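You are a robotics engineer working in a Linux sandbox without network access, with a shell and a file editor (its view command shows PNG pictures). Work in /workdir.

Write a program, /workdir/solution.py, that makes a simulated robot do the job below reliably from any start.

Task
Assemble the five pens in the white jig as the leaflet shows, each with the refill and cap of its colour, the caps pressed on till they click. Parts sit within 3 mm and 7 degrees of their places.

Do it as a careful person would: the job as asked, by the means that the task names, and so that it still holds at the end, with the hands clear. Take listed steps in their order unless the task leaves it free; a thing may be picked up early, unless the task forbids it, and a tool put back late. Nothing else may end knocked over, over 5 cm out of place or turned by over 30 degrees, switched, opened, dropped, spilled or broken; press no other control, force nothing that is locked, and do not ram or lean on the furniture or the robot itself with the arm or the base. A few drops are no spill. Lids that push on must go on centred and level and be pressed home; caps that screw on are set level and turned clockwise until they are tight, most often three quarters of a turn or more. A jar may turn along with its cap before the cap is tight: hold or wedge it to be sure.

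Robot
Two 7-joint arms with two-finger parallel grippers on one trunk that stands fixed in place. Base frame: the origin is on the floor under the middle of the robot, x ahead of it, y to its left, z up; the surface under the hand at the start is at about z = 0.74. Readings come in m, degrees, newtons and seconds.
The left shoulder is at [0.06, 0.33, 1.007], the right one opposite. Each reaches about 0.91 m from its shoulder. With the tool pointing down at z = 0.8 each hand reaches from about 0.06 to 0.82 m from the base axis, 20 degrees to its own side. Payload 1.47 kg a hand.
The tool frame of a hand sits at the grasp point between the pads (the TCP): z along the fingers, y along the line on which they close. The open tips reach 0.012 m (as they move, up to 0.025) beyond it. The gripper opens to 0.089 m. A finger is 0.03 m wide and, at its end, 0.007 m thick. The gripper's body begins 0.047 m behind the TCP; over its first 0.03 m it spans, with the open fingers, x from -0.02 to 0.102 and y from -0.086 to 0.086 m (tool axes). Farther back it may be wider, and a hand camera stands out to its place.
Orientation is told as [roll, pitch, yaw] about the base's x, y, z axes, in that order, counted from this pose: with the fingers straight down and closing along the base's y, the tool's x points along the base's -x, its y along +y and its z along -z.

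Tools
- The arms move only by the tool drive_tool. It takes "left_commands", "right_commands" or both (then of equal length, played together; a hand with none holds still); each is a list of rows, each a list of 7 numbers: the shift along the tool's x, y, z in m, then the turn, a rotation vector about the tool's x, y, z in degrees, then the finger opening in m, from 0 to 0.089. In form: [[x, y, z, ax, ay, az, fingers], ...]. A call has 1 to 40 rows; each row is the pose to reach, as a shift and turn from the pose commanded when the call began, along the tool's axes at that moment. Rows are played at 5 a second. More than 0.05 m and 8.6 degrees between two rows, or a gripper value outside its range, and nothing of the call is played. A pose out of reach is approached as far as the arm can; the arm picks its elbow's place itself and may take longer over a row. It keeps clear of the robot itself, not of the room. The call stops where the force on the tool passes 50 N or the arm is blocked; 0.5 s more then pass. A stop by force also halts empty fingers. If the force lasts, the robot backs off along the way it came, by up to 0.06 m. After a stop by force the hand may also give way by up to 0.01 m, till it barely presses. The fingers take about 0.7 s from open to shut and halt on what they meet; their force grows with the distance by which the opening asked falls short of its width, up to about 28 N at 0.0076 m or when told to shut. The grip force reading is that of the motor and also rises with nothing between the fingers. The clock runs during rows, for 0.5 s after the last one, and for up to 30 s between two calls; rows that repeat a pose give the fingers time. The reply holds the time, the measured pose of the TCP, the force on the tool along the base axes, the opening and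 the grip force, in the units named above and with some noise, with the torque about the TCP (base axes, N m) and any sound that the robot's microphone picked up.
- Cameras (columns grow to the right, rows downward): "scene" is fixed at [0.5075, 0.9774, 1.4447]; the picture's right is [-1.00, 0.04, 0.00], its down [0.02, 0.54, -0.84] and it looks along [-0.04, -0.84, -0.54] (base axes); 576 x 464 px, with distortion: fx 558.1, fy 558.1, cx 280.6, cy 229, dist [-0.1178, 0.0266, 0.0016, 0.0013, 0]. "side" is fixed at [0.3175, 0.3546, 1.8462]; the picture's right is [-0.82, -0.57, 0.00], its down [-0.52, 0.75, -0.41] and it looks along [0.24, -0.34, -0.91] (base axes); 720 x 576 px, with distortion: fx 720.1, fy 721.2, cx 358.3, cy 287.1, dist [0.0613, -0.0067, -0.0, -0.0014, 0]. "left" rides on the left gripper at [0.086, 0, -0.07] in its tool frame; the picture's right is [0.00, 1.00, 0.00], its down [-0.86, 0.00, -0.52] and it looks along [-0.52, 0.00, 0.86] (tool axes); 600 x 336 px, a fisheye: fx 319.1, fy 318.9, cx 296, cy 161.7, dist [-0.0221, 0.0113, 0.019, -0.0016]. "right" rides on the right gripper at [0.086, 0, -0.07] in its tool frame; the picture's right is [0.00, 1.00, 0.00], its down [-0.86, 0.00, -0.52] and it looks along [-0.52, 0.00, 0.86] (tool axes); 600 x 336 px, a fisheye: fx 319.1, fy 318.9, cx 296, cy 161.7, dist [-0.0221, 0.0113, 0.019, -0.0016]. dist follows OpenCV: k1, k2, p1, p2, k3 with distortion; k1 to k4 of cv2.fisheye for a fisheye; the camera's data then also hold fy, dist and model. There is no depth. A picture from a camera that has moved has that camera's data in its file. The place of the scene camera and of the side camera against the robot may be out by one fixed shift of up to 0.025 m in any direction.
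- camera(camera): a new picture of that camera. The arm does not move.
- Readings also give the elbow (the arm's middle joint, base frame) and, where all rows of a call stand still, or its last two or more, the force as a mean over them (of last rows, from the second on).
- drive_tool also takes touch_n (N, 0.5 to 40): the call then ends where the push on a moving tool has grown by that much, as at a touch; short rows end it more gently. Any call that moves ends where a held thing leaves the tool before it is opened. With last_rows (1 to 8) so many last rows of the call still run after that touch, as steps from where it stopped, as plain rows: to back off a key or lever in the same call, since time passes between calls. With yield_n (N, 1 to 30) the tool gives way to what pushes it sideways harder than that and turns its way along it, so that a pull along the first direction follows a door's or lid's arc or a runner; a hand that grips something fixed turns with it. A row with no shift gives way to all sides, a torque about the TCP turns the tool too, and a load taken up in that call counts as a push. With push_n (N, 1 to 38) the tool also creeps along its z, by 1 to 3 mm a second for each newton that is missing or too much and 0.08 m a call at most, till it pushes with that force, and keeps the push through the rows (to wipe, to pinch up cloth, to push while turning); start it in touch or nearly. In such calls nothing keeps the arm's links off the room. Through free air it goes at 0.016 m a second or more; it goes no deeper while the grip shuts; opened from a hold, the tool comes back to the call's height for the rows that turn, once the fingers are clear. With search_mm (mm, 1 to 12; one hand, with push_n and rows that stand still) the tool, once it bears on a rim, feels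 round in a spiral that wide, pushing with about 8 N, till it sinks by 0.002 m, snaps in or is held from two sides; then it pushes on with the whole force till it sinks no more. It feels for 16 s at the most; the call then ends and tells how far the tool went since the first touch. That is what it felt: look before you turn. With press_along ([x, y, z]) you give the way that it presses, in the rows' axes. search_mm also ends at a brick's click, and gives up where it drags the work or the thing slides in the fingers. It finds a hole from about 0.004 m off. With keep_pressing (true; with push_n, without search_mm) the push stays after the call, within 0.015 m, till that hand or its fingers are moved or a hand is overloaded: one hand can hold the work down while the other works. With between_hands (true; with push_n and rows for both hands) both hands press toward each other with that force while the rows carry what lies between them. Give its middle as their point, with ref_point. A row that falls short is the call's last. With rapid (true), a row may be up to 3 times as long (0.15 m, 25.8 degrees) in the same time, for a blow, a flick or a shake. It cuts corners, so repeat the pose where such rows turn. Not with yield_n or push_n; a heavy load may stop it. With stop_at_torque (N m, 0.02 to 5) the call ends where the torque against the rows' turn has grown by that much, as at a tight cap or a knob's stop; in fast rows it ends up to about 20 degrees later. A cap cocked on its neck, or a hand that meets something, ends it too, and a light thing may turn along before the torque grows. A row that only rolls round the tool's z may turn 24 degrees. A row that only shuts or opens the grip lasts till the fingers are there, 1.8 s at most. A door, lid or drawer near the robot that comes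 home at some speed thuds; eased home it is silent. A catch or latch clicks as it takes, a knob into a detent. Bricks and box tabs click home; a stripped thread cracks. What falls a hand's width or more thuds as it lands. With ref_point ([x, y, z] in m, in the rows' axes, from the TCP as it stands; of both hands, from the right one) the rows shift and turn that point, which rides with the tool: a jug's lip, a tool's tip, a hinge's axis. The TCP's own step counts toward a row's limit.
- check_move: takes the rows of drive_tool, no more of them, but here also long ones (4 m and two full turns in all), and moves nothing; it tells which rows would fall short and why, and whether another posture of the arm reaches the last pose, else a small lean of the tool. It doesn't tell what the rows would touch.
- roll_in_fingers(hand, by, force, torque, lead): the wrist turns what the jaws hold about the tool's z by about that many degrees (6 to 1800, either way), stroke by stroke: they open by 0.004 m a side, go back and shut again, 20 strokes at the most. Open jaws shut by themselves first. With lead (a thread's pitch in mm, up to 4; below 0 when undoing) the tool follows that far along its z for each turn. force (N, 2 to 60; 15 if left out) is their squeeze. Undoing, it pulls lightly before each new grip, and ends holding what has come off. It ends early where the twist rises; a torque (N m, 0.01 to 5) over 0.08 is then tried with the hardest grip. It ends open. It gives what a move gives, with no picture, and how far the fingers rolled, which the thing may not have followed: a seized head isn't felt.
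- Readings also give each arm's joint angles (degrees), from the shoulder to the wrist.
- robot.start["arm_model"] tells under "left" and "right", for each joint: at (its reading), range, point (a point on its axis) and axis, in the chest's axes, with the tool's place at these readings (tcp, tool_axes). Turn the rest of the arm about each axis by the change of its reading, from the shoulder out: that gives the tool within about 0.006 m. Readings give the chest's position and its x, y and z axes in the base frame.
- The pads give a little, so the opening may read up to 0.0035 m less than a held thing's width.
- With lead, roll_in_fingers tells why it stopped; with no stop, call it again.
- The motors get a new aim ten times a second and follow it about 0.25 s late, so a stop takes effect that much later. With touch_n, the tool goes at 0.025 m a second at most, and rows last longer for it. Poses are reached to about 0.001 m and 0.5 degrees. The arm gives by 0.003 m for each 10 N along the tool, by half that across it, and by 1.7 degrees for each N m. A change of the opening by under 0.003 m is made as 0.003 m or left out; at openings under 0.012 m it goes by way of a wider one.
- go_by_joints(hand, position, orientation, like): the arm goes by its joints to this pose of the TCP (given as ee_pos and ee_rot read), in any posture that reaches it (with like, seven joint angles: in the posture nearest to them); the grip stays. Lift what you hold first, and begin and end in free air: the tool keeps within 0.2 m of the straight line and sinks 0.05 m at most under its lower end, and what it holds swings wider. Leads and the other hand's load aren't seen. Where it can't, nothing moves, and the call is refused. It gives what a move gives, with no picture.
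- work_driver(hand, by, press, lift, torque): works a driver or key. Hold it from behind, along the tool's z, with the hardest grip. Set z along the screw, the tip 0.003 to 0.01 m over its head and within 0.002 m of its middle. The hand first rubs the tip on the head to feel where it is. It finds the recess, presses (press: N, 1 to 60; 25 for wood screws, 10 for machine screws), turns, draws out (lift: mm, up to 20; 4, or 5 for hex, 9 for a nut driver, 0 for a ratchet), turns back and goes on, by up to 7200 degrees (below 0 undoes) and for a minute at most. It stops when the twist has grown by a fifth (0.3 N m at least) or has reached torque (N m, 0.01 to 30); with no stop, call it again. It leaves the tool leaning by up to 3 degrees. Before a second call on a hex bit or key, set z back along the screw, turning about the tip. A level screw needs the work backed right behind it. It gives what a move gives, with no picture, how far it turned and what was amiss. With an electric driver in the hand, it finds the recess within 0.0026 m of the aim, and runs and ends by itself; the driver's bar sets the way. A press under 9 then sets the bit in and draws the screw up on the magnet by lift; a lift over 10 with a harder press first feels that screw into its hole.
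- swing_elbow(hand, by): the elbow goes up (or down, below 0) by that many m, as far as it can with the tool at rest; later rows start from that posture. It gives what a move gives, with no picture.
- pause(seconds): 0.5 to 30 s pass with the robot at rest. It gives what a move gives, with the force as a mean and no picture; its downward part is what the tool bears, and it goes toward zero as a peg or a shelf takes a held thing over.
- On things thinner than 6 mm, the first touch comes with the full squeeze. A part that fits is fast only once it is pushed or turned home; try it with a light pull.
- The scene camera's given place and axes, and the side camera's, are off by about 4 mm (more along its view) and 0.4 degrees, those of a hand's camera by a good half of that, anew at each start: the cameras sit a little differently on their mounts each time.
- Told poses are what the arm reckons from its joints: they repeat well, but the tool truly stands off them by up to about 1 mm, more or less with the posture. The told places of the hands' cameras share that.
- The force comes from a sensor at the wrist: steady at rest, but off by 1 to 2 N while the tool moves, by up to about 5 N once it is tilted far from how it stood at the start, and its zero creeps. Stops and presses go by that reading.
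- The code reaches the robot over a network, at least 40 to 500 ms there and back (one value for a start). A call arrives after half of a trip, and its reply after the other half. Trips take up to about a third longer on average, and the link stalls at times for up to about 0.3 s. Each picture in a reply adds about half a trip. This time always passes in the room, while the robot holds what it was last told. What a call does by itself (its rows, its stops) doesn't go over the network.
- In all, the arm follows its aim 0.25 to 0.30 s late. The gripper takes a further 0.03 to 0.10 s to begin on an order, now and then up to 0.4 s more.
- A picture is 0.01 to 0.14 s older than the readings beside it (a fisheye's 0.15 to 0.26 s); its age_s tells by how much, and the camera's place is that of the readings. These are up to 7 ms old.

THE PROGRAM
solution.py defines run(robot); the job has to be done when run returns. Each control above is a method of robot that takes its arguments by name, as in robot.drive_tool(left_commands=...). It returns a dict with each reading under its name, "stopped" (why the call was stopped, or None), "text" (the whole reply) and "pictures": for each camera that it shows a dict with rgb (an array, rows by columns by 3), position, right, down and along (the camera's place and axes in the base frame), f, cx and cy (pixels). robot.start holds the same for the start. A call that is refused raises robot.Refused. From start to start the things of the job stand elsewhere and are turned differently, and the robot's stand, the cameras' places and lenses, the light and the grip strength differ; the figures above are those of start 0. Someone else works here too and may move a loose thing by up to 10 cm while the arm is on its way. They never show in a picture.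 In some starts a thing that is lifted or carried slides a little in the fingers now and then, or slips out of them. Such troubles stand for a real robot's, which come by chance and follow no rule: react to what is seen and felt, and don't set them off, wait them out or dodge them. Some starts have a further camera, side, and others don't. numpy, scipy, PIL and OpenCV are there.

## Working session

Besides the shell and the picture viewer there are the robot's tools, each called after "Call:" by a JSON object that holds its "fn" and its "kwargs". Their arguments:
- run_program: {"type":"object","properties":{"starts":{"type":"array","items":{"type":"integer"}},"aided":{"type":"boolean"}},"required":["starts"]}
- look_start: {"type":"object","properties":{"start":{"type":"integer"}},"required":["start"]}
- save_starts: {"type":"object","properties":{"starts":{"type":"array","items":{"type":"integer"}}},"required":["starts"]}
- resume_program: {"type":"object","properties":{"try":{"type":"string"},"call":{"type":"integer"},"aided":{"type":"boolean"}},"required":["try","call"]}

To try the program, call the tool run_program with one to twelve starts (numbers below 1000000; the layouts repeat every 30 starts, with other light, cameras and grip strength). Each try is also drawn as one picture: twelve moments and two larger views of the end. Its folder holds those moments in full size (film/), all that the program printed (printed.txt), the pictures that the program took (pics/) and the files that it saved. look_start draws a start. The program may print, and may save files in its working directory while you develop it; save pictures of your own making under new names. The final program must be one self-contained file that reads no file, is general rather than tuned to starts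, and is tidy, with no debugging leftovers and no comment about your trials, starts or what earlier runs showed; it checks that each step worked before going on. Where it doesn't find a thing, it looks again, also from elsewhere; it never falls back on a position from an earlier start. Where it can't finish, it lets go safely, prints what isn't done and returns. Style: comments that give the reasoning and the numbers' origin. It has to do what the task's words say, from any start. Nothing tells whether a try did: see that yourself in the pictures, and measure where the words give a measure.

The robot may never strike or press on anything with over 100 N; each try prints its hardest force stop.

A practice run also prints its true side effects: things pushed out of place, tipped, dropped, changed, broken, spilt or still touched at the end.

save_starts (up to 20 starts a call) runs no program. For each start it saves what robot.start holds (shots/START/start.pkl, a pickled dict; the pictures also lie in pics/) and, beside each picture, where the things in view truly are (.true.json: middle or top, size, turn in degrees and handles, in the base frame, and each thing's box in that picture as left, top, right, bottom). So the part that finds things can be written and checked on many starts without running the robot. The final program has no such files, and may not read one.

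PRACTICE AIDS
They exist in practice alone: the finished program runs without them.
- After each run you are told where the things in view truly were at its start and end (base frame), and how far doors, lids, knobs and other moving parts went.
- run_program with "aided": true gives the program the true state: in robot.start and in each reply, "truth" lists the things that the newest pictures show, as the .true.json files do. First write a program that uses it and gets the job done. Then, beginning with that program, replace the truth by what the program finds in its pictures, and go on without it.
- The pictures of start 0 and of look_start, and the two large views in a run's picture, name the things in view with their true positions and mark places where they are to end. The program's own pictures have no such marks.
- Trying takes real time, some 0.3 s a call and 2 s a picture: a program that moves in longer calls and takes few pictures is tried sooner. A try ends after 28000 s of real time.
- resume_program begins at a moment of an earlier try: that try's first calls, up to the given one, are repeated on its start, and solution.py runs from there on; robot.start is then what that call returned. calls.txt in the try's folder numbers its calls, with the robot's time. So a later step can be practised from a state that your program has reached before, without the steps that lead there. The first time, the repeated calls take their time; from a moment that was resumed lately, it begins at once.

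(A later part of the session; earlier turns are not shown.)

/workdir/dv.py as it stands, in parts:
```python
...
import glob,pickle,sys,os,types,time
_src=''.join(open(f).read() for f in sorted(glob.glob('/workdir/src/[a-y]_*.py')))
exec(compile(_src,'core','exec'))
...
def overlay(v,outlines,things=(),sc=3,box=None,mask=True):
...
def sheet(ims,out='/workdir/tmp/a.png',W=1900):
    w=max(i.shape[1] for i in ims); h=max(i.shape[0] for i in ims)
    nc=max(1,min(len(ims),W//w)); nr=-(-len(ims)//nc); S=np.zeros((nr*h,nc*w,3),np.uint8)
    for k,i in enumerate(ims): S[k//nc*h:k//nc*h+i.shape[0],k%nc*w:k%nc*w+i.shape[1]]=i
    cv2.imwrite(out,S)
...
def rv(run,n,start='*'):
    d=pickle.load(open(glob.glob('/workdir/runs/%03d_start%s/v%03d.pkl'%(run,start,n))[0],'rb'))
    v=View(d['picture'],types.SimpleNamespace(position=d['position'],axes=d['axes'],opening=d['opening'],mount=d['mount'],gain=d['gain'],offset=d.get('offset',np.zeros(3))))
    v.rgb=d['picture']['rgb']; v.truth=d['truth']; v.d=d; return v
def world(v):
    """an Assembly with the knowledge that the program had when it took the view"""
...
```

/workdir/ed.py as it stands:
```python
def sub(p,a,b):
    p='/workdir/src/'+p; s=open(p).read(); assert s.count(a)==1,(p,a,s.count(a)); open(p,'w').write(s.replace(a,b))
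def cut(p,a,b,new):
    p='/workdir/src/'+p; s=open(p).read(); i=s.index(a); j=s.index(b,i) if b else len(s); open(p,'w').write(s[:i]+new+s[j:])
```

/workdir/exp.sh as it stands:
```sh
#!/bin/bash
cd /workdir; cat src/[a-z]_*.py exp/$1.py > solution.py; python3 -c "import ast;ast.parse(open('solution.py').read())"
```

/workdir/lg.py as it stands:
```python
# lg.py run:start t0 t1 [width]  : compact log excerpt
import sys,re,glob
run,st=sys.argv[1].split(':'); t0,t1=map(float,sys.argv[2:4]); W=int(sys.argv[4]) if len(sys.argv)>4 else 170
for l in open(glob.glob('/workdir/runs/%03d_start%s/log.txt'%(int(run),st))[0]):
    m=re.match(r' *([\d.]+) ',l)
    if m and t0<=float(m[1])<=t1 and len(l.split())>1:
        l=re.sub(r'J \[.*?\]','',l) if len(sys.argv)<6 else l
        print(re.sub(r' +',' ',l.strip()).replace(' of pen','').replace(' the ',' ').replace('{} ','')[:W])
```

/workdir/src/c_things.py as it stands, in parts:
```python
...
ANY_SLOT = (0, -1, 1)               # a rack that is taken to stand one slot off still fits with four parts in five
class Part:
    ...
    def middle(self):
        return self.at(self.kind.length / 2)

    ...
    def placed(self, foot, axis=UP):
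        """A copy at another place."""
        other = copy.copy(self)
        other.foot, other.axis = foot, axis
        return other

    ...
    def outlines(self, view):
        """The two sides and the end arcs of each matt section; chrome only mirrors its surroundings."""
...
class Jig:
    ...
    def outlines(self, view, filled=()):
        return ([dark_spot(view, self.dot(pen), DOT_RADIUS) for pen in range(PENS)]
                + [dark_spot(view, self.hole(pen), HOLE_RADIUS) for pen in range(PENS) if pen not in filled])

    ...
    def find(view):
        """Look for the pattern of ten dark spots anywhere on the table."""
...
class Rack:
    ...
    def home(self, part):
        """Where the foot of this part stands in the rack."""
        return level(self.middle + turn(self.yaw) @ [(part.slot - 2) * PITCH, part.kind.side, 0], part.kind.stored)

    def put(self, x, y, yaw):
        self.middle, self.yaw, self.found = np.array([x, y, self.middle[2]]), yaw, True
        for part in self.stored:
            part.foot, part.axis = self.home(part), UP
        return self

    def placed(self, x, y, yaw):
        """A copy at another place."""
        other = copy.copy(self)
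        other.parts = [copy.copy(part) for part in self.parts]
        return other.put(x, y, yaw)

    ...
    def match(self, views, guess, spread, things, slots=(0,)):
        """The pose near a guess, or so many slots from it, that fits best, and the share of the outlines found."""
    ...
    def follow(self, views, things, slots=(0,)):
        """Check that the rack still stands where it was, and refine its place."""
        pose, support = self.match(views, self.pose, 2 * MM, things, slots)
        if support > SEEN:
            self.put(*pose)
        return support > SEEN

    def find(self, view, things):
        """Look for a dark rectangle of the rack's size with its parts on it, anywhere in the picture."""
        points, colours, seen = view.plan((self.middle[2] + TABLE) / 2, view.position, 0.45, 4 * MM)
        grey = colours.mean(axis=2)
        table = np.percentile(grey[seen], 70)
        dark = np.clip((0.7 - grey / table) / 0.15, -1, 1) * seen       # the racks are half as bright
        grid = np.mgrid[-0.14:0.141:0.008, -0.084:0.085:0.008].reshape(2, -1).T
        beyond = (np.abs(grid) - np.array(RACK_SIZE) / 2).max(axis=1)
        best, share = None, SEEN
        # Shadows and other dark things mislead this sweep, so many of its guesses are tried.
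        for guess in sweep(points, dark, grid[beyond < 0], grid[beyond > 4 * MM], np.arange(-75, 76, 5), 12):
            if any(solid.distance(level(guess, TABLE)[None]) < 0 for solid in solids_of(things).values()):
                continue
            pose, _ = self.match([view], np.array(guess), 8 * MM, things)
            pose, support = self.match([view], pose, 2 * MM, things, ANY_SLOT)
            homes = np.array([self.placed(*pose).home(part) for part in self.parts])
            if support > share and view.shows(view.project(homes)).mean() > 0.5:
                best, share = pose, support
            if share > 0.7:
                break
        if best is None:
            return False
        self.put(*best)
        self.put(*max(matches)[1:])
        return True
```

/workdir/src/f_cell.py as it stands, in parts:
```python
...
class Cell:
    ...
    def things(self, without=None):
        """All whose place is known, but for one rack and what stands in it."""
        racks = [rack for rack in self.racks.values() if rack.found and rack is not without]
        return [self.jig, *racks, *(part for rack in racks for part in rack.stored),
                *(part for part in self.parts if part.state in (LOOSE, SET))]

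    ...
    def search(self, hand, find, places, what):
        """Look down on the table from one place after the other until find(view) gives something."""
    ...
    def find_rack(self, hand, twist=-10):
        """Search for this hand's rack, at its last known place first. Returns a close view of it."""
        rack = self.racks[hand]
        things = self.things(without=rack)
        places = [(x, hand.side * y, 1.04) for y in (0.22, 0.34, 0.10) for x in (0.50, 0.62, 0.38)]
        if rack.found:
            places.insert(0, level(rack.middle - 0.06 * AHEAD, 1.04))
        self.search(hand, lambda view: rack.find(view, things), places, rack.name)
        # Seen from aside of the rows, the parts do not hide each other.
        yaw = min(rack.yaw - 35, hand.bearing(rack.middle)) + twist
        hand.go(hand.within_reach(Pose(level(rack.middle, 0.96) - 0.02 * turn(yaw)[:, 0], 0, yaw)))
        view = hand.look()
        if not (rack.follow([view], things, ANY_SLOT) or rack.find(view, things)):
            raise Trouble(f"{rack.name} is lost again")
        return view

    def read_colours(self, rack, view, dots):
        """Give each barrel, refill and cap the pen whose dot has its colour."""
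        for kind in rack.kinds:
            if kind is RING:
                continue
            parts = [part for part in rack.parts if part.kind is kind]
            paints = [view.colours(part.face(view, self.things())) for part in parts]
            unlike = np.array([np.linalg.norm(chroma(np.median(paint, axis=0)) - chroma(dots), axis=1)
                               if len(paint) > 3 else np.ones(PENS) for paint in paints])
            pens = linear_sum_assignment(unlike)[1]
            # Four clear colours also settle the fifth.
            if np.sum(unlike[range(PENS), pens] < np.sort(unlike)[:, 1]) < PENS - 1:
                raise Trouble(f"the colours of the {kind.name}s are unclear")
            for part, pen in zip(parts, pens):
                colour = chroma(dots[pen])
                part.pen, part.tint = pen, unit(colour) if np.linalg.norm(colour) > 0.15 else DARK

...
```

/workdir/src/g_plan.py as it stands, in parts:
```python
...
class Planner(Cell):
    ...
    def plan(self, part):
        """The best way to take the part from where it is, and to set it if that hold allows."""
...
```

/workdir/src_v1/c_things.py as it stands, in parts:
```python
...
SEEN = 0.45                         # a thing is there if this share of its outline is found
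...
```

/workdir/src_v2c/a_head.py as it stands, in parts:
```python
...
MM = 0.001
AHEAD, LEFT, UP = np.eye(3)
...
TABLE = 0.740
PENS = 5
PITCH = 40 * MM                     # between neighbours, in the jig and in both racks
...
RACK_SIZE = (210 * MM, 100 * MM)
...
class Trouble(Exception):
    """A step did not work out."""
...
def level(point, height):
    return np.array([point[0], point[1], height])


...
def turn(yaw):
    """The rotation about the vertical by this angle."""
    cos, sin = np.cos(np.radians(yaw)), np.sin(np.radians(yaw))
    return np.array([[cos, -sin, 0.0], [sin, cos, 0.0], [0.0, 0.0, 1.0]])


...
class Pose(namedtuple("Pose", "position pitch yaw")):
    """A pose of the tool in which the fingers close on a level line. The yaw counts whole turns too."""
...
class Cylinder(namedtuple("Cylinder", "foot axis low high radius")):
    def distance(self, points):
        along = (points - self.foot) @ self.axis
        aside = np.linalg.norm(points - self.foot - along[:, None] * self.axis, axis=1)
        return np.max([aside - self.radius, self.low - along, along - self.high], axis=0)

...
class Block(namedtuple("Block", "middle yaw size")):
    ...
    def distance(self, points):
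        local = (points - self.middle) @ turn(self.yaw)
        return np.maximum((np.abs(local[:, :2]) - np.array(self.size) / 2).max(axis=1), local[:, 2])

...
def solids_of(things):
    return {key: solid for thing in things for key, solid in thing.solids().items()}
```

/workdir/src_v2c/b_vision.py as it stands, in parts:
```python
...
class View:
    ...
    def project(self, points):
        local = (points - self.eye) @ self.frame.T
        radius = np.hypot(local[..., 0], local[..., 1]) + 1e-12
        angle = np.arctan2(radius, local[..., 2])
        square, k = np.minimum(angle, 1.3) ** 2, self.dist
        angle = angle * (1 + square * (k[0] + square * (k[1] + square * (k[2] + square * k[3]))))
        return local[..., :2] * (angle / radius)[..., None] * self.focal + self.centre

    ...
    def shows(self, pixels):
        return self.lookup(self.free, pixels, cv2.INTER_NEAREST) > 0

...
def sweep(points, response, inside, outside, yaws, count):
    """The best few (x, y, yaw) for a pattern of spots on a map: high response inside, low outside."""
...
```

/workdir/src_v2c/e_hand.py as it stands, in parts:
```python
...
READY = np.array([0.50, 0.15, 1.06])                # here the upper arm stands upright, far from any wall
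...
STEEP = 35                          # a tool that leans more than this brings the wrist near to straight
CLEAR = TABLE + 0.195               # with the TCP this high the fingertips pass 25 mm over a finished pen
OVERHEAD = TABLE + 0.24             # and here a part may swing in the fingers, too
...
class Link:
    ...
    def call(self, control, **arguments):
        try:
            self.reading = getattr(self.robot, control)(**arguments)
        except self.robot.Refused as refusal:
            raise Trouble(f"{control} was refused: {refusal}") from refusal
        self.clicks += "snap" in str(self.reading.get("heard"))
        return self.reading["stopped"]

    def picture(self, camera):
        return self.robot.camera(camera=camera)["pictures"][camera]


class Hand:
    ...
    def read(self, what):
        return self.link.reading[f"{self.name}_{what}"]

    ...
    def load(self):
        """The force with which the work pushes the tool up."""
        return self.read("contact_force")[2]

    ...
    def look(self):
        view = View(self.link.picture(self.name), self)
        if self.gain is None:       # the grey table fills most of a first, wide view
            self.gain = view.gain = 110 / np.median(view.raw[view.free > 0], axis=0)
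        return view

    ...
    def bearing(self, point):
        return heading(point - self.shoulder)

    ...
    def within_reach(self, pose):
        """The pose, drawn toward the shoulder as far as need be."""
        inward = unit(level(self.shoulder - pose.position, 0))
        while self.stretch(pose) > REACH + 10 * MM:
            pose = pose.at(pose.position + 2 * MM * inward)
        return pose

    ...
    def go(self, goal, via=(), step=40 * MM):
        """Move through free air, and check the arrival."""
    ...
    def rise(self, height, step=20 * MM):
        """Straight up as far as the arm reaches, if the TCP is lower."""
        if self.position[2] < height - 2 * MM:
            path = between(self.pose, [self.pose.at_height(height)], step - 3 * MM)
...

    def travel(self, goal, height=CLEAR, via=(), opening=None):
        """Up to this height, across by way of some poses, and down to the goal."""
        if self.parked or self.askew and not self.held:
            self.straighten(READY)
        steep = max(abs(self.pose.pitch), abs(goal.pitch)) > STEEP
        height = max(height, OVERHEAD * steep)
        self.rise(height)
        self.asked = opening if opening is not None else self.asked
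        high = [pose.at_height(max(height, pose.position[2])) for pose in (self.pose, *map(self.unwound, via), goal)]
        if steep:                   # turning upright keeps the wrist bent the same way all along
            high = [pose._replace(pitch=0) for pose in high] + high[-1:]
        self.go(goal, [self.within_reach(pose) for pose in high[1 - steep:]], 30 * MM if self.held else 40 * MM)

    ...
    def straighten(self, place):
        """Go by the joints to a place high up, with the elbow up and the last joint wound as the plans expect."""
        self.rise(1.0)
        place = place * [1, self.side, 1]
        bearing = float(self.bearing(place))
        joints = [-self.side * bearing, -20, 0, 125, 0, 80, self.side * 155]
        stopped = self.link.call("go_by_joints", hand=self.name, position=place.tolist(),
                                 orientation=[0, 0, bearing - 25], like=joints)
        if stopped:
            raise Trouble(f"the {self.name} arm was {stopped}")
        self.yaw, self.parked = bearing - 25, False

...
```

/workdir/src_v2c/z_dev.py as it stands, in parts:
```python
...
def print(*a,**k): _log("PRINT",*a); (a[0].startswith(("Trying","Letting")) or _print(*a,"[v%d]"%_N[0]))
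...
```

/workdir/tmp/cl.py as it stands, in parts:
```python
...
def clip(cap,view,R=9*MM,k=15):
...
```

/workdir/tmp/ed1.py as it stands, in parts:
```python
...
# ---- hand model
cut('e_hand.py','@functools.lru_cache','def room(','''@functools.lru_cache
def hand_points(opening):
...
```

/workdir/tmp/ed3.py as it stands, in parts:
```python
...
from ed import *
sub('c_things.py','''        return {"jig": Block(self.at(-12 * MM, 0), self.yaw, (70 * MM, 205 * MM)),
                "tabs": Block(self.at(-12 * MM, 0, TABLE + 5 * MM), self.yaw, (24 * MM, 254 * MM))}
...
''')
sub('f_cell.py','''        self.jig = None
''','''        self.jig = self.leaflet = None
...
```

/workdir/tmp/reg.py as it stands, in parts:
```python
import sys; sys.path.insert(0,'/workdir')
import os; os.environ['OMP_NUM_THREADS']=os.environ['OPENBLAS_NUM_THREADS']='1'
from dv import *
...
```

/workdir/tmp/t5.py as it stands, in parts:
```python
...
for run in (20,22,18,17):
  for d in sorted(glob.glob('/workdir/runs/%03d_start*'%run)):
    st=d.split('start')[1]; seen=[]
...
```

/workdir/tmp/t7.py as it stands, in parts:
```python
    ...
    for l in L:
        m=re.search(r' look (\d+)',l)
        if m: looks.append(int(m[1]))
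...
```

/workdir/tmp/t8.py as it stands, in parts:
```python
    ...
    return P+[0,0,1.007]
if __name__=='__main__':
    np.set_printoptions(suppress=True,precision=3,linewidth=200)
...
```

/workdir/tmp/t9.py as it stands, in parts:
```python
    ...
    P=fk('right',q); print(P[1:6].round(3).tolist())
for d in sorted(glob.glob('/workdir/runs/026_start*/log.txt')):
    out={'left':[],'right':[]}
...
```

```bash
cd /workdir; python3 - <<'E'
from ed import *
sub('c_things.py','''        if best is None:
            return False
        self.put(*best)
        self.put(*max(matches)[1:])
        return True
''','''        if best is not None:
            self.put(*best)
        return best is not None
''')
E
cat > tmp/regrack.py <<'E'
import sys; sys.path.insert(0,'/workdir')
import os; os.environ['OMP_NUM_THREADS']=os.environ['OPENBLAS_NUM_THREADS']='1'
from dv import *
import re,multiprocessing as mp
cv2.setNumThreads(1)
def cases(runs):
  for run in runs:
    for d in sorted(glob.glob('/workdir/runs/%03d_start*'%run)):
        st=d.split('start')[1]; n=0
        for l in open(d+'/log.txt'):
            m=re.search(r'look (\d+) ',l)
            if m: n=int(m[1])
            if ' plan ' in l: break
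            if re.search(r' (find|follow) ->',l): yield run,st,n,'find' in l
def one(a):
    run,st,n,wide=a; v=rv(run,n,st); c=world(v); hand=c.left if v.d['hand']=='left' else c.right; r=c.racks[hand]
    k='barrel' if hand is c.left else 'ring'
    T=np.array([t['centre'] for t in v.truth if t['name'].split()[-1].startswith(k) or k in t['name'] and 'centre' in t])
    r.found=False; t=time.time(); ok=r.find(v,c.things(without=r)); t=time.time()-t
    if not ok: return '%d:%s:%d %s wide=%d NOT FOUND (%d parts in view) %.1fs'%(run,st,n,hand.name,wide,len(T),t)
    H=np.array([p.middle for p in r.parts[:5]]); e=np.linalg.norm(T[:,None,:2]-H[None,:,:2],axis=2).min(axis=1).max()
    s=r.match([v],r.pose,2*MM,c.things(without=r))[1]
    return '%d:%s:%d %s wide=%d %s err %.1f sup %.2f n=%d %.1fs'%(run,st,n,hand.name,wide,'ok' if e<0.005 else 'BAD',e*1000,s,len(T),t)
if __name__=='__main__':
    with mp.Pool(2) as P: R=P.map(one,list(cases(map(int,sys.argv[1:]))),1)
    print(len(R),sum(' ok ' in r for r in R))
    for r in R:
        if ' ok ' not in r or float(r.split('sup ')[1][:4])<0.7: print(r)
E
python3 -c "
import pickle;d=pickle.load(open('runs/026_start32/v017.pkl','rb'));print(d['truth'][:3])"; time python3 tmp/regrack.py 20 21 22 23 25 26
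```

```text
[{'name': 'pen barrel', 'centre': [0.674, 0.245, 0.789], 'size': [0.014, 0.014, 0.086], 'yaw': -106.0, 'tilt': 0, 'foot_top_z': [0.746, 0.832]}, {'name': 'pen refill', 'centre': [0.583, 0.216, 0.795], 'size': [0.006, 0.006, 0.098], 'yaw': -106.0, 'tilt': 1, 'foot_top_z': [0.746, 0.844]}, {'name': 'centre ring', 'centre': [0.45, -0.045, 0.768], 'size': [0.017, 0.017, 0.008], 'yaw': -126.0, 'tilt': 0, 'foot_top_z': [0.764, 0.772]}]
178 162
23:17:18 left wide=0 BAD err 713.8 sup 0.76 n=5 0.4s
23:17:18 left wide=1 BAD err 713.8 sup 0.76 n=5 0.4s
23:17:26 left wide=1 NOT FOUND (5 parts in view) 2.5s
23:18:17 left wide=1 NOT FOUND (5 parts in view) 5.8s
23:18:18 left wide=1 NOT FOUND (5 parts in view) 6.4s
25:22:17 left wide=1 NOT FOUND (5 parts in view) 6.0s
25:22:18 left wide=1 NOT FOUND (5 parts in view) 5.6s
25:23:17 left wide=1 NOT FOUND (5 parts in view) 7.7s
25:23:18 left wide=1 NOT FOUND (5 parts in view) 6.6s
25:25:18 left wide=1 NOT FOUND (5 parts in view) 9.7s
25:48:17 left wide=1 NOT FOUND (5 parts in view) 6.3s
25:48:18 left wide=1 NOT FOUND (5 parts in view) 6.0s
26:18:17 left wide=1 NOT FOUND (5 parts in view) 6.3s
26:18:18 left wide=1 NOT FOUND (5 parts in view) 6.4s
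26:48:17 left wide=1 NOT FOUND (5 parts in view) 6.1s
26:48:18 left wide=1 NOT FOUND (5 parts in view) 5.9s
real	2m45.154s
user	5m8.787s
sys	0m17.839s
```

```bash
cd /workdir; cat > tmp/r33.py <<'E'
import sys; sys.path.insert(0,'/workdir')
from dv import *
ims=[]
for run,st,n in ((23,17,18),(26,18,17),(25,22,17),(25,23,17),(25,25,18),(26,18,18)):
    v=rv(run,n,st); c=world(v); r=c.racks[c.left]; things=c.things(without=r)
    T=np.array([t['centre'] for t in v.truth if t['name']=='pen barrel']); R=np.array([t['centre'] for t in v.truth if t['name']=='pen refill'])
    yaw=[t['yaw'] for t in v.truth if t['name']=='pen barrel'][0]+90
    g=np.array([*(T.mean(0)-turn(yaw)@[0,0.026,0])[:2],yaw])
    p,s=r.match([v],g,2*MM,things); o=r.placed(*p)
    points, colours, seen = v.plan((r.middle[2] + TABLE) / 2, v.position, 0.45, 4 * MM)
    grey = colours.mean(axis=2)
    table = np.percentile(grey[seen], 70)
    dark = np.clip((0.7 - grey / table) / 0.15, -1, 1) * seen
    grid = np.mgrid[-0.14:0.141:0.008, -0.084:0.085:0.008].reshape(2, -1).T
    beyond = (np.abs(grid) - np.array(RACK_SIZE) / 2).max(axis=1)
    print(run,st,n,len(T),g.round(3),p.round(3),round(s,2),np.array(list(sweep(points, dark, grid[beyond < 0], grid[beyond > 4 * MM], np.arange(-75, 76, 5), 6))).round(2).tolist())
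    im=cv2.resize(np.uint8((dark+1)*127)[::-1,::-1],(336,336)); ims.append(np.hstack([overlay(v,o.outlines(v),[*things,o,*o.stored],sc=1),np.dstack([im]*3)]))
sheet(ims,W=1900)
E
python3 tmp/r33.py
```

```text
23 17 18 5 [0.696 0.199 9.   ] [0.696 0.199 9.   ] 0.0 [[0.59, -0.19, -25.0], [0.62, -0.2, -30.0], [0.61, -0.16, -5.0], [0.57, -0.17, -25.0], [0.65, -0.17, 75.0], [0.6, -0.22, -50.0]]
26 18 17 5 [ 0.452  0.26  -7.   ] [ 0.452  0.26  -7.186] 0.85 [[0.53, -0.16, -25.0], [0.51, -0.15, -25.0], [0.85, 0.55, 0.0], [0.48, 0.24, 20.0], [0.5, 0.21, 75.0], [0.51, -0.18, -50.0]]
25 22 17 5 [  0.464   0.242 -19.   ] [  0.465   0.243 -18.886] 0.83 [[0.55, -0.16, -25.0], [0.52, -0.15, -25.0], [0.49, 0.22, 0.0], [0.52, 0.2, -75.0], [0.85, 0.55, -5.0], [0.59, 0.5, 0.0]]
25 23 17 5 [0.456 0.212 3.   ] [0.457 0.211 3.194] 0.82 [[0.56, -0.19, 0.0], [0.48, 0.2, 20.0], [0.85, 0.55, 0.0], [0.57, 0.5, 0.0], [0.53, -0.19, 5.0], [0.61, 0.51, 10.0]]
25 25 18 5 [  0.438   0.198 -38.   ] [  0.438   0.198 -37.969] 0.51 [[0.96, 0.52, 25.0], [0.99, 0.53, 35.0], [0.93, 0.5, 25.0], [0.79, 0.54, -75.0], [0.57, -0.22, 0.0], [0.9, 0.49, 25.0]]
26 18 18 5 [ 0.452  0.26  -7.   ] [ 0.452  0.26  -7.161] 0.09 [[0.54, -0.16, -20.0], [0.96, 0.58, 25.0], [0.51, -0.14, -25.0], [0.57, -0.17, -20.0], [0.93, 0.57, 25.0], [0.99, 0.59, 25.0]]
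```

View /workdir/tmp/a.png

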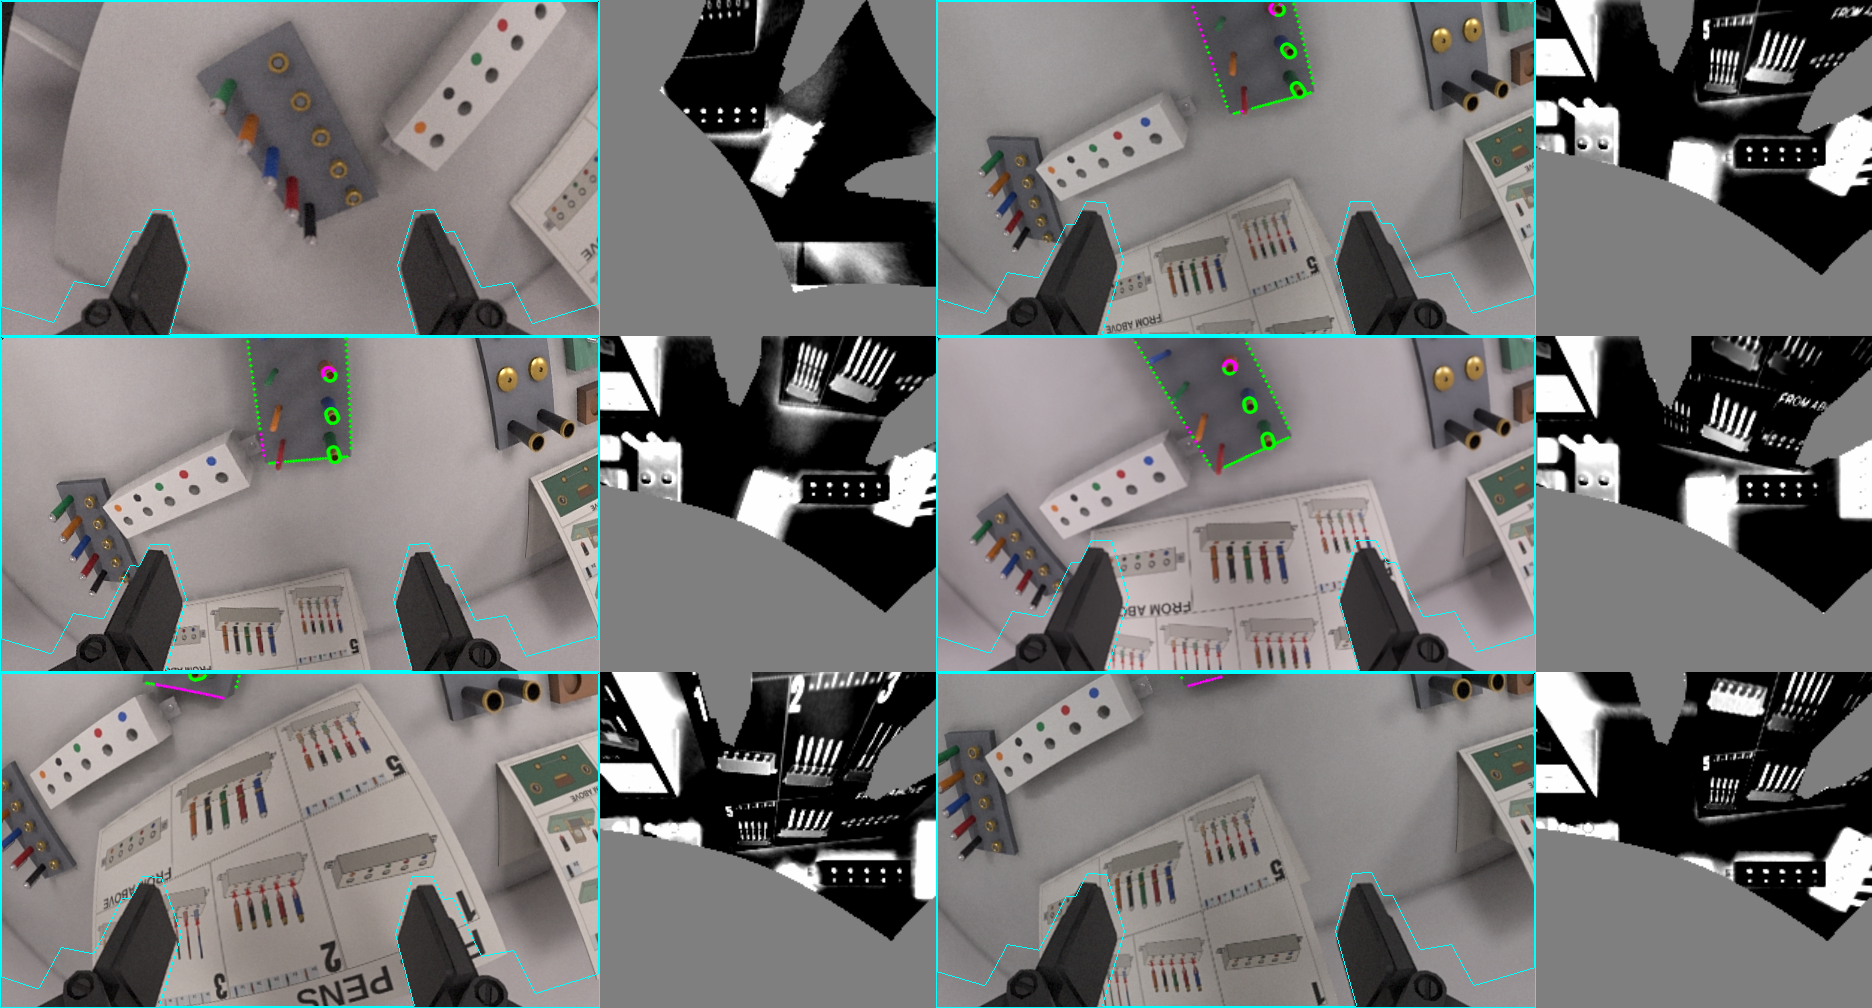

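```bash
cd /workdir; cat > tmp/r34.py <<'E'
import sys; sys.path.insert(0,'/workdir')
from dv import *
v=rv(23,18,17); c=world(v); r=c.racks[c.left]; things=c.things(without=r); r.found=False
print(v.d['racks'],v.position,v.d['hand'])
print(r.find(v,things),r.pose)
sheet([overlay(v,r.outlines(v),[*things,r,*r.stored],sc=2)])
E
python3 tmp/r34.py;  python3 lg.py 023:17 30 130 160 | grep -E "look|find|follow|TROUBLE"
```

```text
[(True, array([  0.59169387,  -0.18847459, -28.59796501])), (True, array([  0.60293751,  -0.18647109, -13.60307009]))] [ 0.55972526 -0.13966668  0.9612    ] left
True [ 0.29873613 -0.35355274 89.72313233]
36.5 look 8 right [ 0.5006 -0.2203 1.0383] [0.1, -0.1, 0.0]
36.5 find -> True [ 0.5918 -0.1886 -28.6479] (1.7s)
41.7 look 9 right [ 0.5856 -0.1693 0.9606] [-0.2, 0.1, -71.6]
41.7 follow -> True [ 0.5917 -0.1885 -28.598 ] (0.3s)
49.8 look 10 left [0.5308 0.0403 1.0203] [-0.2, 0.0, -41.3]
52.7 look 11 left [ 0.6678 -0.0108 0.9198] [0.0, 0.0, -37.8]
55.4 look 12 left [ 0.6668 -0.0108 0.9201] [0.1, -0.1, -81.9]
58.3 look 13 left [ 0.6673 -0.0103 0.9198] [-0.1, 0.1, -127.4]
61.8 look 14 left [0.6409 0.0036 1.011 ] [0.0, 0.0, -57.3]
64.3 look 15 left [ 0.6667 -0.0104 0.8896] [-0.2, -25.0, -37.5]
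66.7 look 16 left [ 0.6672 -0.0104 0.8901] [0.4, -0.2, -37.1]
73.5 look 17 left [0.4997 0.2188 1.0397] [0.2, -0.2, -23.9]
73.5 find -> True [ 0.6029 -0.1865 -13.6031] (1.7s)
78.7 look 18 left [ 0.5597 -0.1397 0.9612] [-0.3, 0.0, -56.6]
78.7 follow -> False [ 0.6029 -0.1865 -13.6031] (0.3s)
78.7 find -> False [ 0.6029 -0.1865 -13.6031] (1.7s)
78.7 TROUBLE rack of barrels is lost again
85.0 look 19 left [0.5306 0.0408 1.0192] [-0.1, 0.1, -42.0]
87.8 look 20 left [ 0.669 -0.0095 0.9207] [-0.2, 0.0, -54.0]
90.7 look 21 left [ 0.6683 -0.0091 0.9195] [0.2, 0.0, -99.1]
93.6 look 22 left [ 0.6685 -0.009 0.9204] [-0.1, 0.2, -144.1]
97.1 look 23 left [0.6422 0.0053 1.0098] [-0.1, -0.3, -74.3]
99.7 look 24 left [ 0.6678 -0.009 0.8899] [0.0, -24.7, -53.9]
102.0 look 25 left [ 0.6683 -0.0093 0.8901] [0.0, -0.3, -54.4]
108.5 look 26 left [ 0.5055 -0.1471 1.0401] [0.1, 0.2, -57.0]
108.5 find -> False [ 0.6029 -0.1865 -13.6031] (1.9s)
114.1 look 27 left [0.4989 0.2198 1.0395] [-0.2, 0.1, -24.1]
114.1 find -> False [ 0.6029 -0.1865 -13.6031] (1.7s)
118.3 look 28 left [0.6209 0.2204 1.0398] [0.0, -0.2, -21.1]
118.3 find -> True [0.6974 0.1986 9.3885] (1.8s)
122.4 look 29 left [0.6844 0.2148 0.9612] [-0.1, -0.1, -50.5]
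122.4 follow -> True [0.6971 0.1989 9.3066] (0.3s)
125.3 look 30 left [0.6123 0.2129 0.8729] [0.4, -7.8, -29.9]
125.3 follow -> True [0.6973 0.1983 9.2903] (0.4s)
```

```bash
cd /workdir; python3 - <<'E'
from ed import *
cut('c_things.py','''        best, share = None, SEEN
''','''        if best is not None:
''','''
        def vacant(pose):
            return all(solid.distance(level(pose, TABLE)[None]) > 0 for solid in solids_of(things).values())

        best, share = None, SEEN
        # Shadows and other dark things mislead this sweep, so many of its guesses are tried.
        guesses = sweep(points, dark, grid[beyond < 0], grid[beyond > 4 * MM], np.arange(-75, 76, 5), 12)
        for guess in filter(vacant, guesses):
            pose, _ = self.match([view], np.array(guess), 8 * MM, things)
            pose, support = self.match([view], pose, 2 * MM, things, ANY_SLOT)
            # Any straight edge fits the block; it is the parts that tell, so most must be in the picture.
            tops = np.array([self.placed(*pose).home(part) + part.kind.length * UP for part in self.parts])
            if support > share and view.shows(view.project(tops)).mean() > 0.65 and vacant(pose):
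                best, share = pose, support
            if share > 0.7:
                break
''')
sub('f_cell.py','for x in (0.50, 0.62, 0.38)]','for x in (0.43, 0.55, 0.33)]')
sub('f_cell.py','places.insert(0, level(rack.middle - 0.06 * AHEAD, 1.04))','places.insert(0, level(rack.middle - 0.1 * AHEAD, 1.04))')
E
time python3 tmp/regrack.py 20 21 22 23 25 26
```

```text
178 160
23:17:18 left wide=0 NOT FOUND (5 parts in view) 0.9s
23:17:18 left wide=1 NOT FOUND (5 parts in view) 0.9s
23:17:26 left wide=1 NOT FOUND (5 parts in view) 2.7s
23:18:17 left wide=1 NOT FOUND (5 parts in view) 6.4s
23:18:18 left wide=1 NOT FOUND (5 parts in view) 6.8s
25:22:17 left wide=1 NOT FOUND (5 parts in view) 6.5s
25:22:18 left wide=1 NOT FOUND (5 parts in view) 6.0s
25:23:17 left wide=1 NOT FOUND (5 parts in view) 8.2s
25:23:18 left wide=1 NOT FOUND (5 parts in view) 7.0s
25:25:17 left wide=1 NOT FOUND (5 parts in view) 9.9s
25:25:18 left wide=1 NOT FOUND (5 parts in view) 10.2s
25:29:8 right wide=1 BAD err 41.8 sup 0.69 n=5 9.1s
25:48:17 left wide=1 NOT FOUND (5 parts in view) 6.7s
25:48:18 left wide=1 NOT FOUND (5 parts in view) 6.5s
26:18:17 left wide=1 NOT FOUND (5 parts in view) 6.5s
26:18:18 left wide=1 NOT FOUND (5 parts in view) 6.4s
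26:48:17 left wide=1 NOT FOUND (5 parts in view) 6.8s
26:48:18 left wide=1 NOT FOUND (5 parts in view) 6.5s
real	3m3.338s
user	5m44.863s
sys	0m18.072s
```

```bash
cd /workdir; cat > tmp/r34.py <<'E'
import sys; sys.path.insert(0,'/workdir')
from dv import *
v=rv(25,8,29); c=world(v); r=c.racks[c.right]; things=c.things(without=r); r.found=False
print(r.find(v,things),r.pose); ims=[]
for k in (-1,0,1):
    p,s=r.match([v],r.pose,2*MM,things,(k,)); o=r.placed(*p); print(p,s)
    ims.append(overlay(v,o.outlines(v),[*things,o,*o.stored],sc=1))
print([t['centre'] for t in v.truth if 'ring' in t['name']])
v=rv(25,9,29); print(r.follow([v],things,ANY_SLOT),r.pose)
sheet(ims)
E
python3 tmp/r34.py
```

```text
True [  0.48365109  -0.27869456 -27.88262735]
[  0.44836028  -0.26004679 -27.87437161] 0.9945652173913043
[  0.48365223  -0.27869268 -27.881413  ] 0.6868538260840955
[  0.51896736  -0.29736787 -27.85518972] 0.5350758438245413
[[0.388, -0.199, 0.768], [0.424, -0.218, 0.768], [0.459, -0.237, 0.768], [0.494, -0.255, 0.768], [0.53, -0.274, 0.768]]
True [  0.44763345  -0.259956   -27.68479601]
```

View /workdir/tmp/a.png

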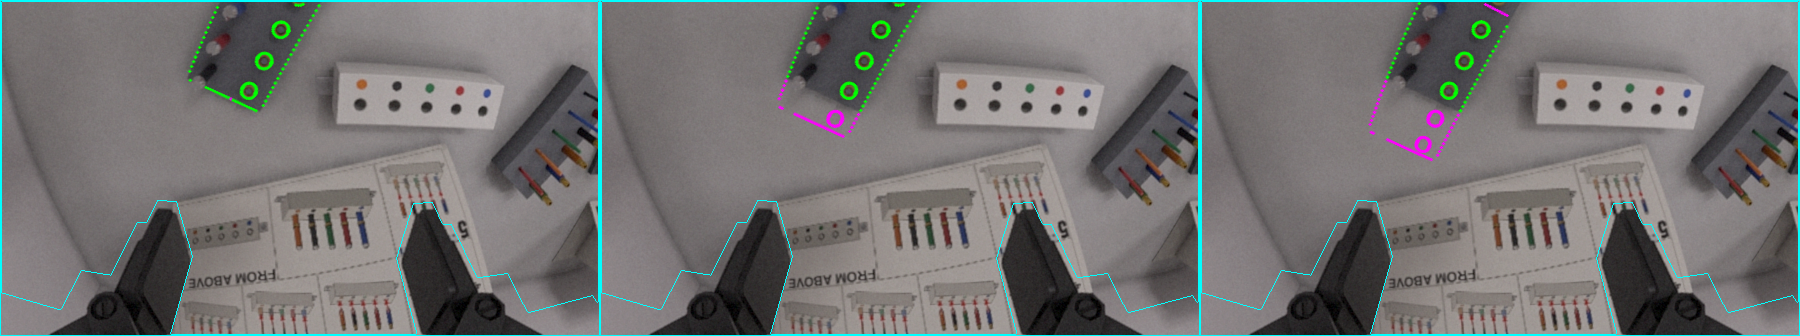

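```bash
cd /workdir; python3 - <<'E'
from ed import *
sub('c_things.py','''            # Any straight edge fits the block; it is the parts that tell, so most must be in the picture.
            tops = np.array([self.placed(*pose).home(part) + part.kind.length * UP for part in self.parts])
            if support > share and view.shows(view.project(tops)).mean() > 0.65 and vacant(pose):
''','''            # Any straight edge fits the block. It is the brass that tells, so most of it must be in the picture.
            tops = np.array([self.placed(*pose).home(part) + part.kind.length * UP for part in self.parts[:PENS]])
            if support > share and view.shows(view.project(tops)).mean() > 0.5 and vacant(pose):
''')
cut('f_cell.py','''        # Seen from aside of the rows, the parts do not hide each other.
''','''    def read_colours''','''        for _ in range(3):
            # Seen from aside of the rows, the parts do not hide each other.
            middle, yaw = rack.middle, min(rack.yaw - 35, hand.bearing(rack.middle)) + twist
            hand.go(hand.within_reach(Pose(level(middle, 0.96) - 0.02 * turn(yaw)[:, 0], 0, yaw)))
            view = hand.look()
            found = rack.follow([view], things, ANY_SLOT) or rack.find(view, things)
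            if found and np.linalg.norm(rack.middle - middle) < PITCH / 2:
                return view
        raise Trouble(f"{rack.name} is lost again")

''')
sub('e_hand.py','''    def travel(self, goal, height=CLEAR, via=(), opening=None):
        """Up to this height, across by way of some poses, and down to the goal."""
        if self.parked or self.askew and not self.held:
            self.straighten(READY)
        steep = max(abs(self.pose.pitch), abs(goal.pitch)) > STEEP
        height = max(height, OVERHEAD * steep)
        self.rise(height)
''','''    def tuck(self):
        """Raise an elbow that has drifted outward, where a wall may stand; in normal work it stays within 0.4 m."""
        if abs(self.read("elbow")[1]) > 0.42:
            self.link.call("swing_elbow", hand=self.name, by=0.3)

    def travel(self, goal, height=CLEAR, via=(), opening=None):
        """Up to this height, across by way of some poses, and down to the goal."""
        if self.parked or self.askew and not self.held:
            self.straighten(READY)
        steep = max(abs(self.pose.pitch), abs(goal.pitch)) > STEEP
        height = max(height, OVERHEAD * steep)
        self.rise(height)
        self.tuck()
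''')
sub('e_hand.py','''        self.rise(1.0)
''','''        self.rise(1.0)
        self.tuck()
''')
E
cat > solution.py <<'E'
import numpy as np
def run(robot):
    def p(r): print(r['time_s'],r['right_ee_pos'],r['right_ee_rot'],r['right_elbow'],r['right_joint angles'],r['stopped'], r['text'][:150].replace('\n',' '))
    p(robot.start)
    for by in (0.3,0.3,-0.05,0.1):
        try: p(robot.swing_elbow(hand='right',by=by))
        except robot.Refused as e: print('refused',e)
E
```

```text
(no output)
```

Call:
{"fn": "resume_program", "kwargs": {"try": "026_start32", "call": 216, "aided": true}}

```text
start 32: the program ran to its end; ended at 510 s after 4 calls; force stops 0; side effects: none; picture: runs/027_start32/film.png
truly, at the start (base frame, m): pen barrel middle [0.674, 0.245, 0.789], turned -106.0 degrees; pen refill middle [0.583, 0.216, 0.795], turned -106.0 degrees; centre ring middle [0.45, -0.045, 0.768], turned -126.0 degrees; pen barrel middle [0.559, 0.278, 0.789], turned -106.0 degrees; pen refill middle [0.699, 0.183, 0.795], turned -106.0 degrees; centre ring middle [0.483, -0.068, 0.768], turned -126.0 degrees; pen barrel middle [0.713, 0.234, 0.789], turned -106.0 degrees; pen refill middle [0.622, 0.205, 0.795], turned -106.0 degrees; centre ring middle [0.515, -0.092, 0.768], turned -126.0 degrees; pen barrel middle [0.597, 0.267, 0.789], turned -106.0 degrees; pen refill middle [0.545, 0.226, 0.795], turned -106.0 degrees; centre ring middle [0.547, -0.115, 0.768], turned -126.0 degrees; pen barrel middle [0.636, 0.256, 0.789], turned -106.0 degrees; pen refill middle [0.661, 0.194, 0.795], turned -106.0 degrees; centre ring middle [0.58, -0.139, 0.768], turned -126.0 degrees; pen cap middle [0.485, -0.135, 0.784], turned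 -126.0 degrees
truly, at the end (base frame, m): pen barrel middle [0.588, 0.11, 0.789], turned -101.0 degrees; pen refill middle [0.583, 0.216, 0.795], turned -106.0 degrees; centre ring middle [0.45, -0.045, 0.768], turned -126.0 degrees; pen barrel middle [0.559, 0.278, 0.789], turned -106.0 degrees; pen refill middle [0.7, 0.185, 0.795], turned -106.0 degrees; centre ring middle [0.483, -0.068, 0.768], turned -126.0 degrees; pen barrel middle [0.588, 0.03, 0.789], turned -111.0 degrees; pen refill middle [0.623, 0.205, 0.795], turned -106.0 degrees; centre ring middle [0.515, -0.092, 0.768], turned -126.0 degrees; pen barrel middle [0.588, -0.01, 0.789], turned -112.0 degrees; pen refill middle [0.545, 0.226, 0.795], turned -106.0 degrees; centre ring middle [0.547, -0.115, 0.768], turned -126.0 degrees; pen barrel middle [0.588, -0.05, 0.789], turned -116.0 degrees; pen refill middle [0.661, 0.194, 0.795], turned -106.0 degrees; centre ring middle [0.58, -0.139, 0.768], turned -126.0 degrees; pen cap middle [0.485, -0.135, 0.784], turned -126.0 degrees
503.4 [0.4292, -0.1699, 0.9796] [-0.1, 0.0, -86.6] [0.209, -0.5288, 1.1711] [115.7, -60.4, -65.4, 124.0, -52.2, 91.4, -26.6] None time_s: 503.4 left_ee_pos: [0.3601, 0.4, 1.0599] left_ee_rot: [0.1, 0.1, -12.1] left_contact_force: [-0.2, 0.4, 0.4] left_mean force: [-0.23, 0.32, 0.
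505.1 [0.4292, -0.1694, 0.9798] [-0.1, -0.1, -86.5] [0.0779, -0.399, 1.296] [73.3, -19.2, -45.1, 128.3, -14.8, 66.4, -57.6] None time_s: 505.1 left_ee_pos: [0.3601, 0.4001, 1.0599] left_ee_rot: [0.1, 0.1, -12.1] left_contact_force: [-0.3, 0.3, 0.4] left_moment: [-0.05, -0.04, 0.
506.3 [0.4292, -0.1698, 0.9801] [-0.1, -0.1, -86.5] [0.0659, -0.3779, 1.301] [60.0, -16.0, -33.5, 128.5, -9.7, 65.4, -61.9] None time_s: 506.3 left_ee_pos: [0.3601, 0.4, 1.0599] left_ee_rot: [0.1, 0.1, -12.1] left_contact_force: [-0.2, 0.4, 0.4] left_moment: [-0.07, -0.03, 0.0] 
508.0 [0.4296, -0.1701, 0.98] [-0.1, 0.0, -86.5] [0.1401, -0.4829, 1.2501] [101.8, -38.8, -64.4, 126.3, -35.6, 75.9, -40.2] None time_s: 508.0 left_ee_pos: [0.3601, 0.4, 1.0599] left_ee_rot: [0.1, 0.1, -12.1] left_contact_force: [0.0, 0.2, 0.4] left_moment: [-0.04, 0.0, -0.01] l
509.8 [0.4292, -0.1698, 0.9796] [-0.1, -0.1, -86.4] [0.057, -0.36, 1.3028] [45.7, -14.1, -20.5, 128.6, -5.5, 64.8, -65.5] None time_s: 509.8 left_ee_pos: [0.3601, 0.4001, 1.0599] left_ee_rot: [0.1, 0.1, -12.1] left_contact_force: [-0.1, 0.3, 0.5] left_moment: [-0.04, -0.02, -0
```

```bash
cd /workdir; awk 'length>120{print FILENAME": "FNR}' src/[a-y]_*.py; ./exp.sh e3
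```

```text
(no output)
```

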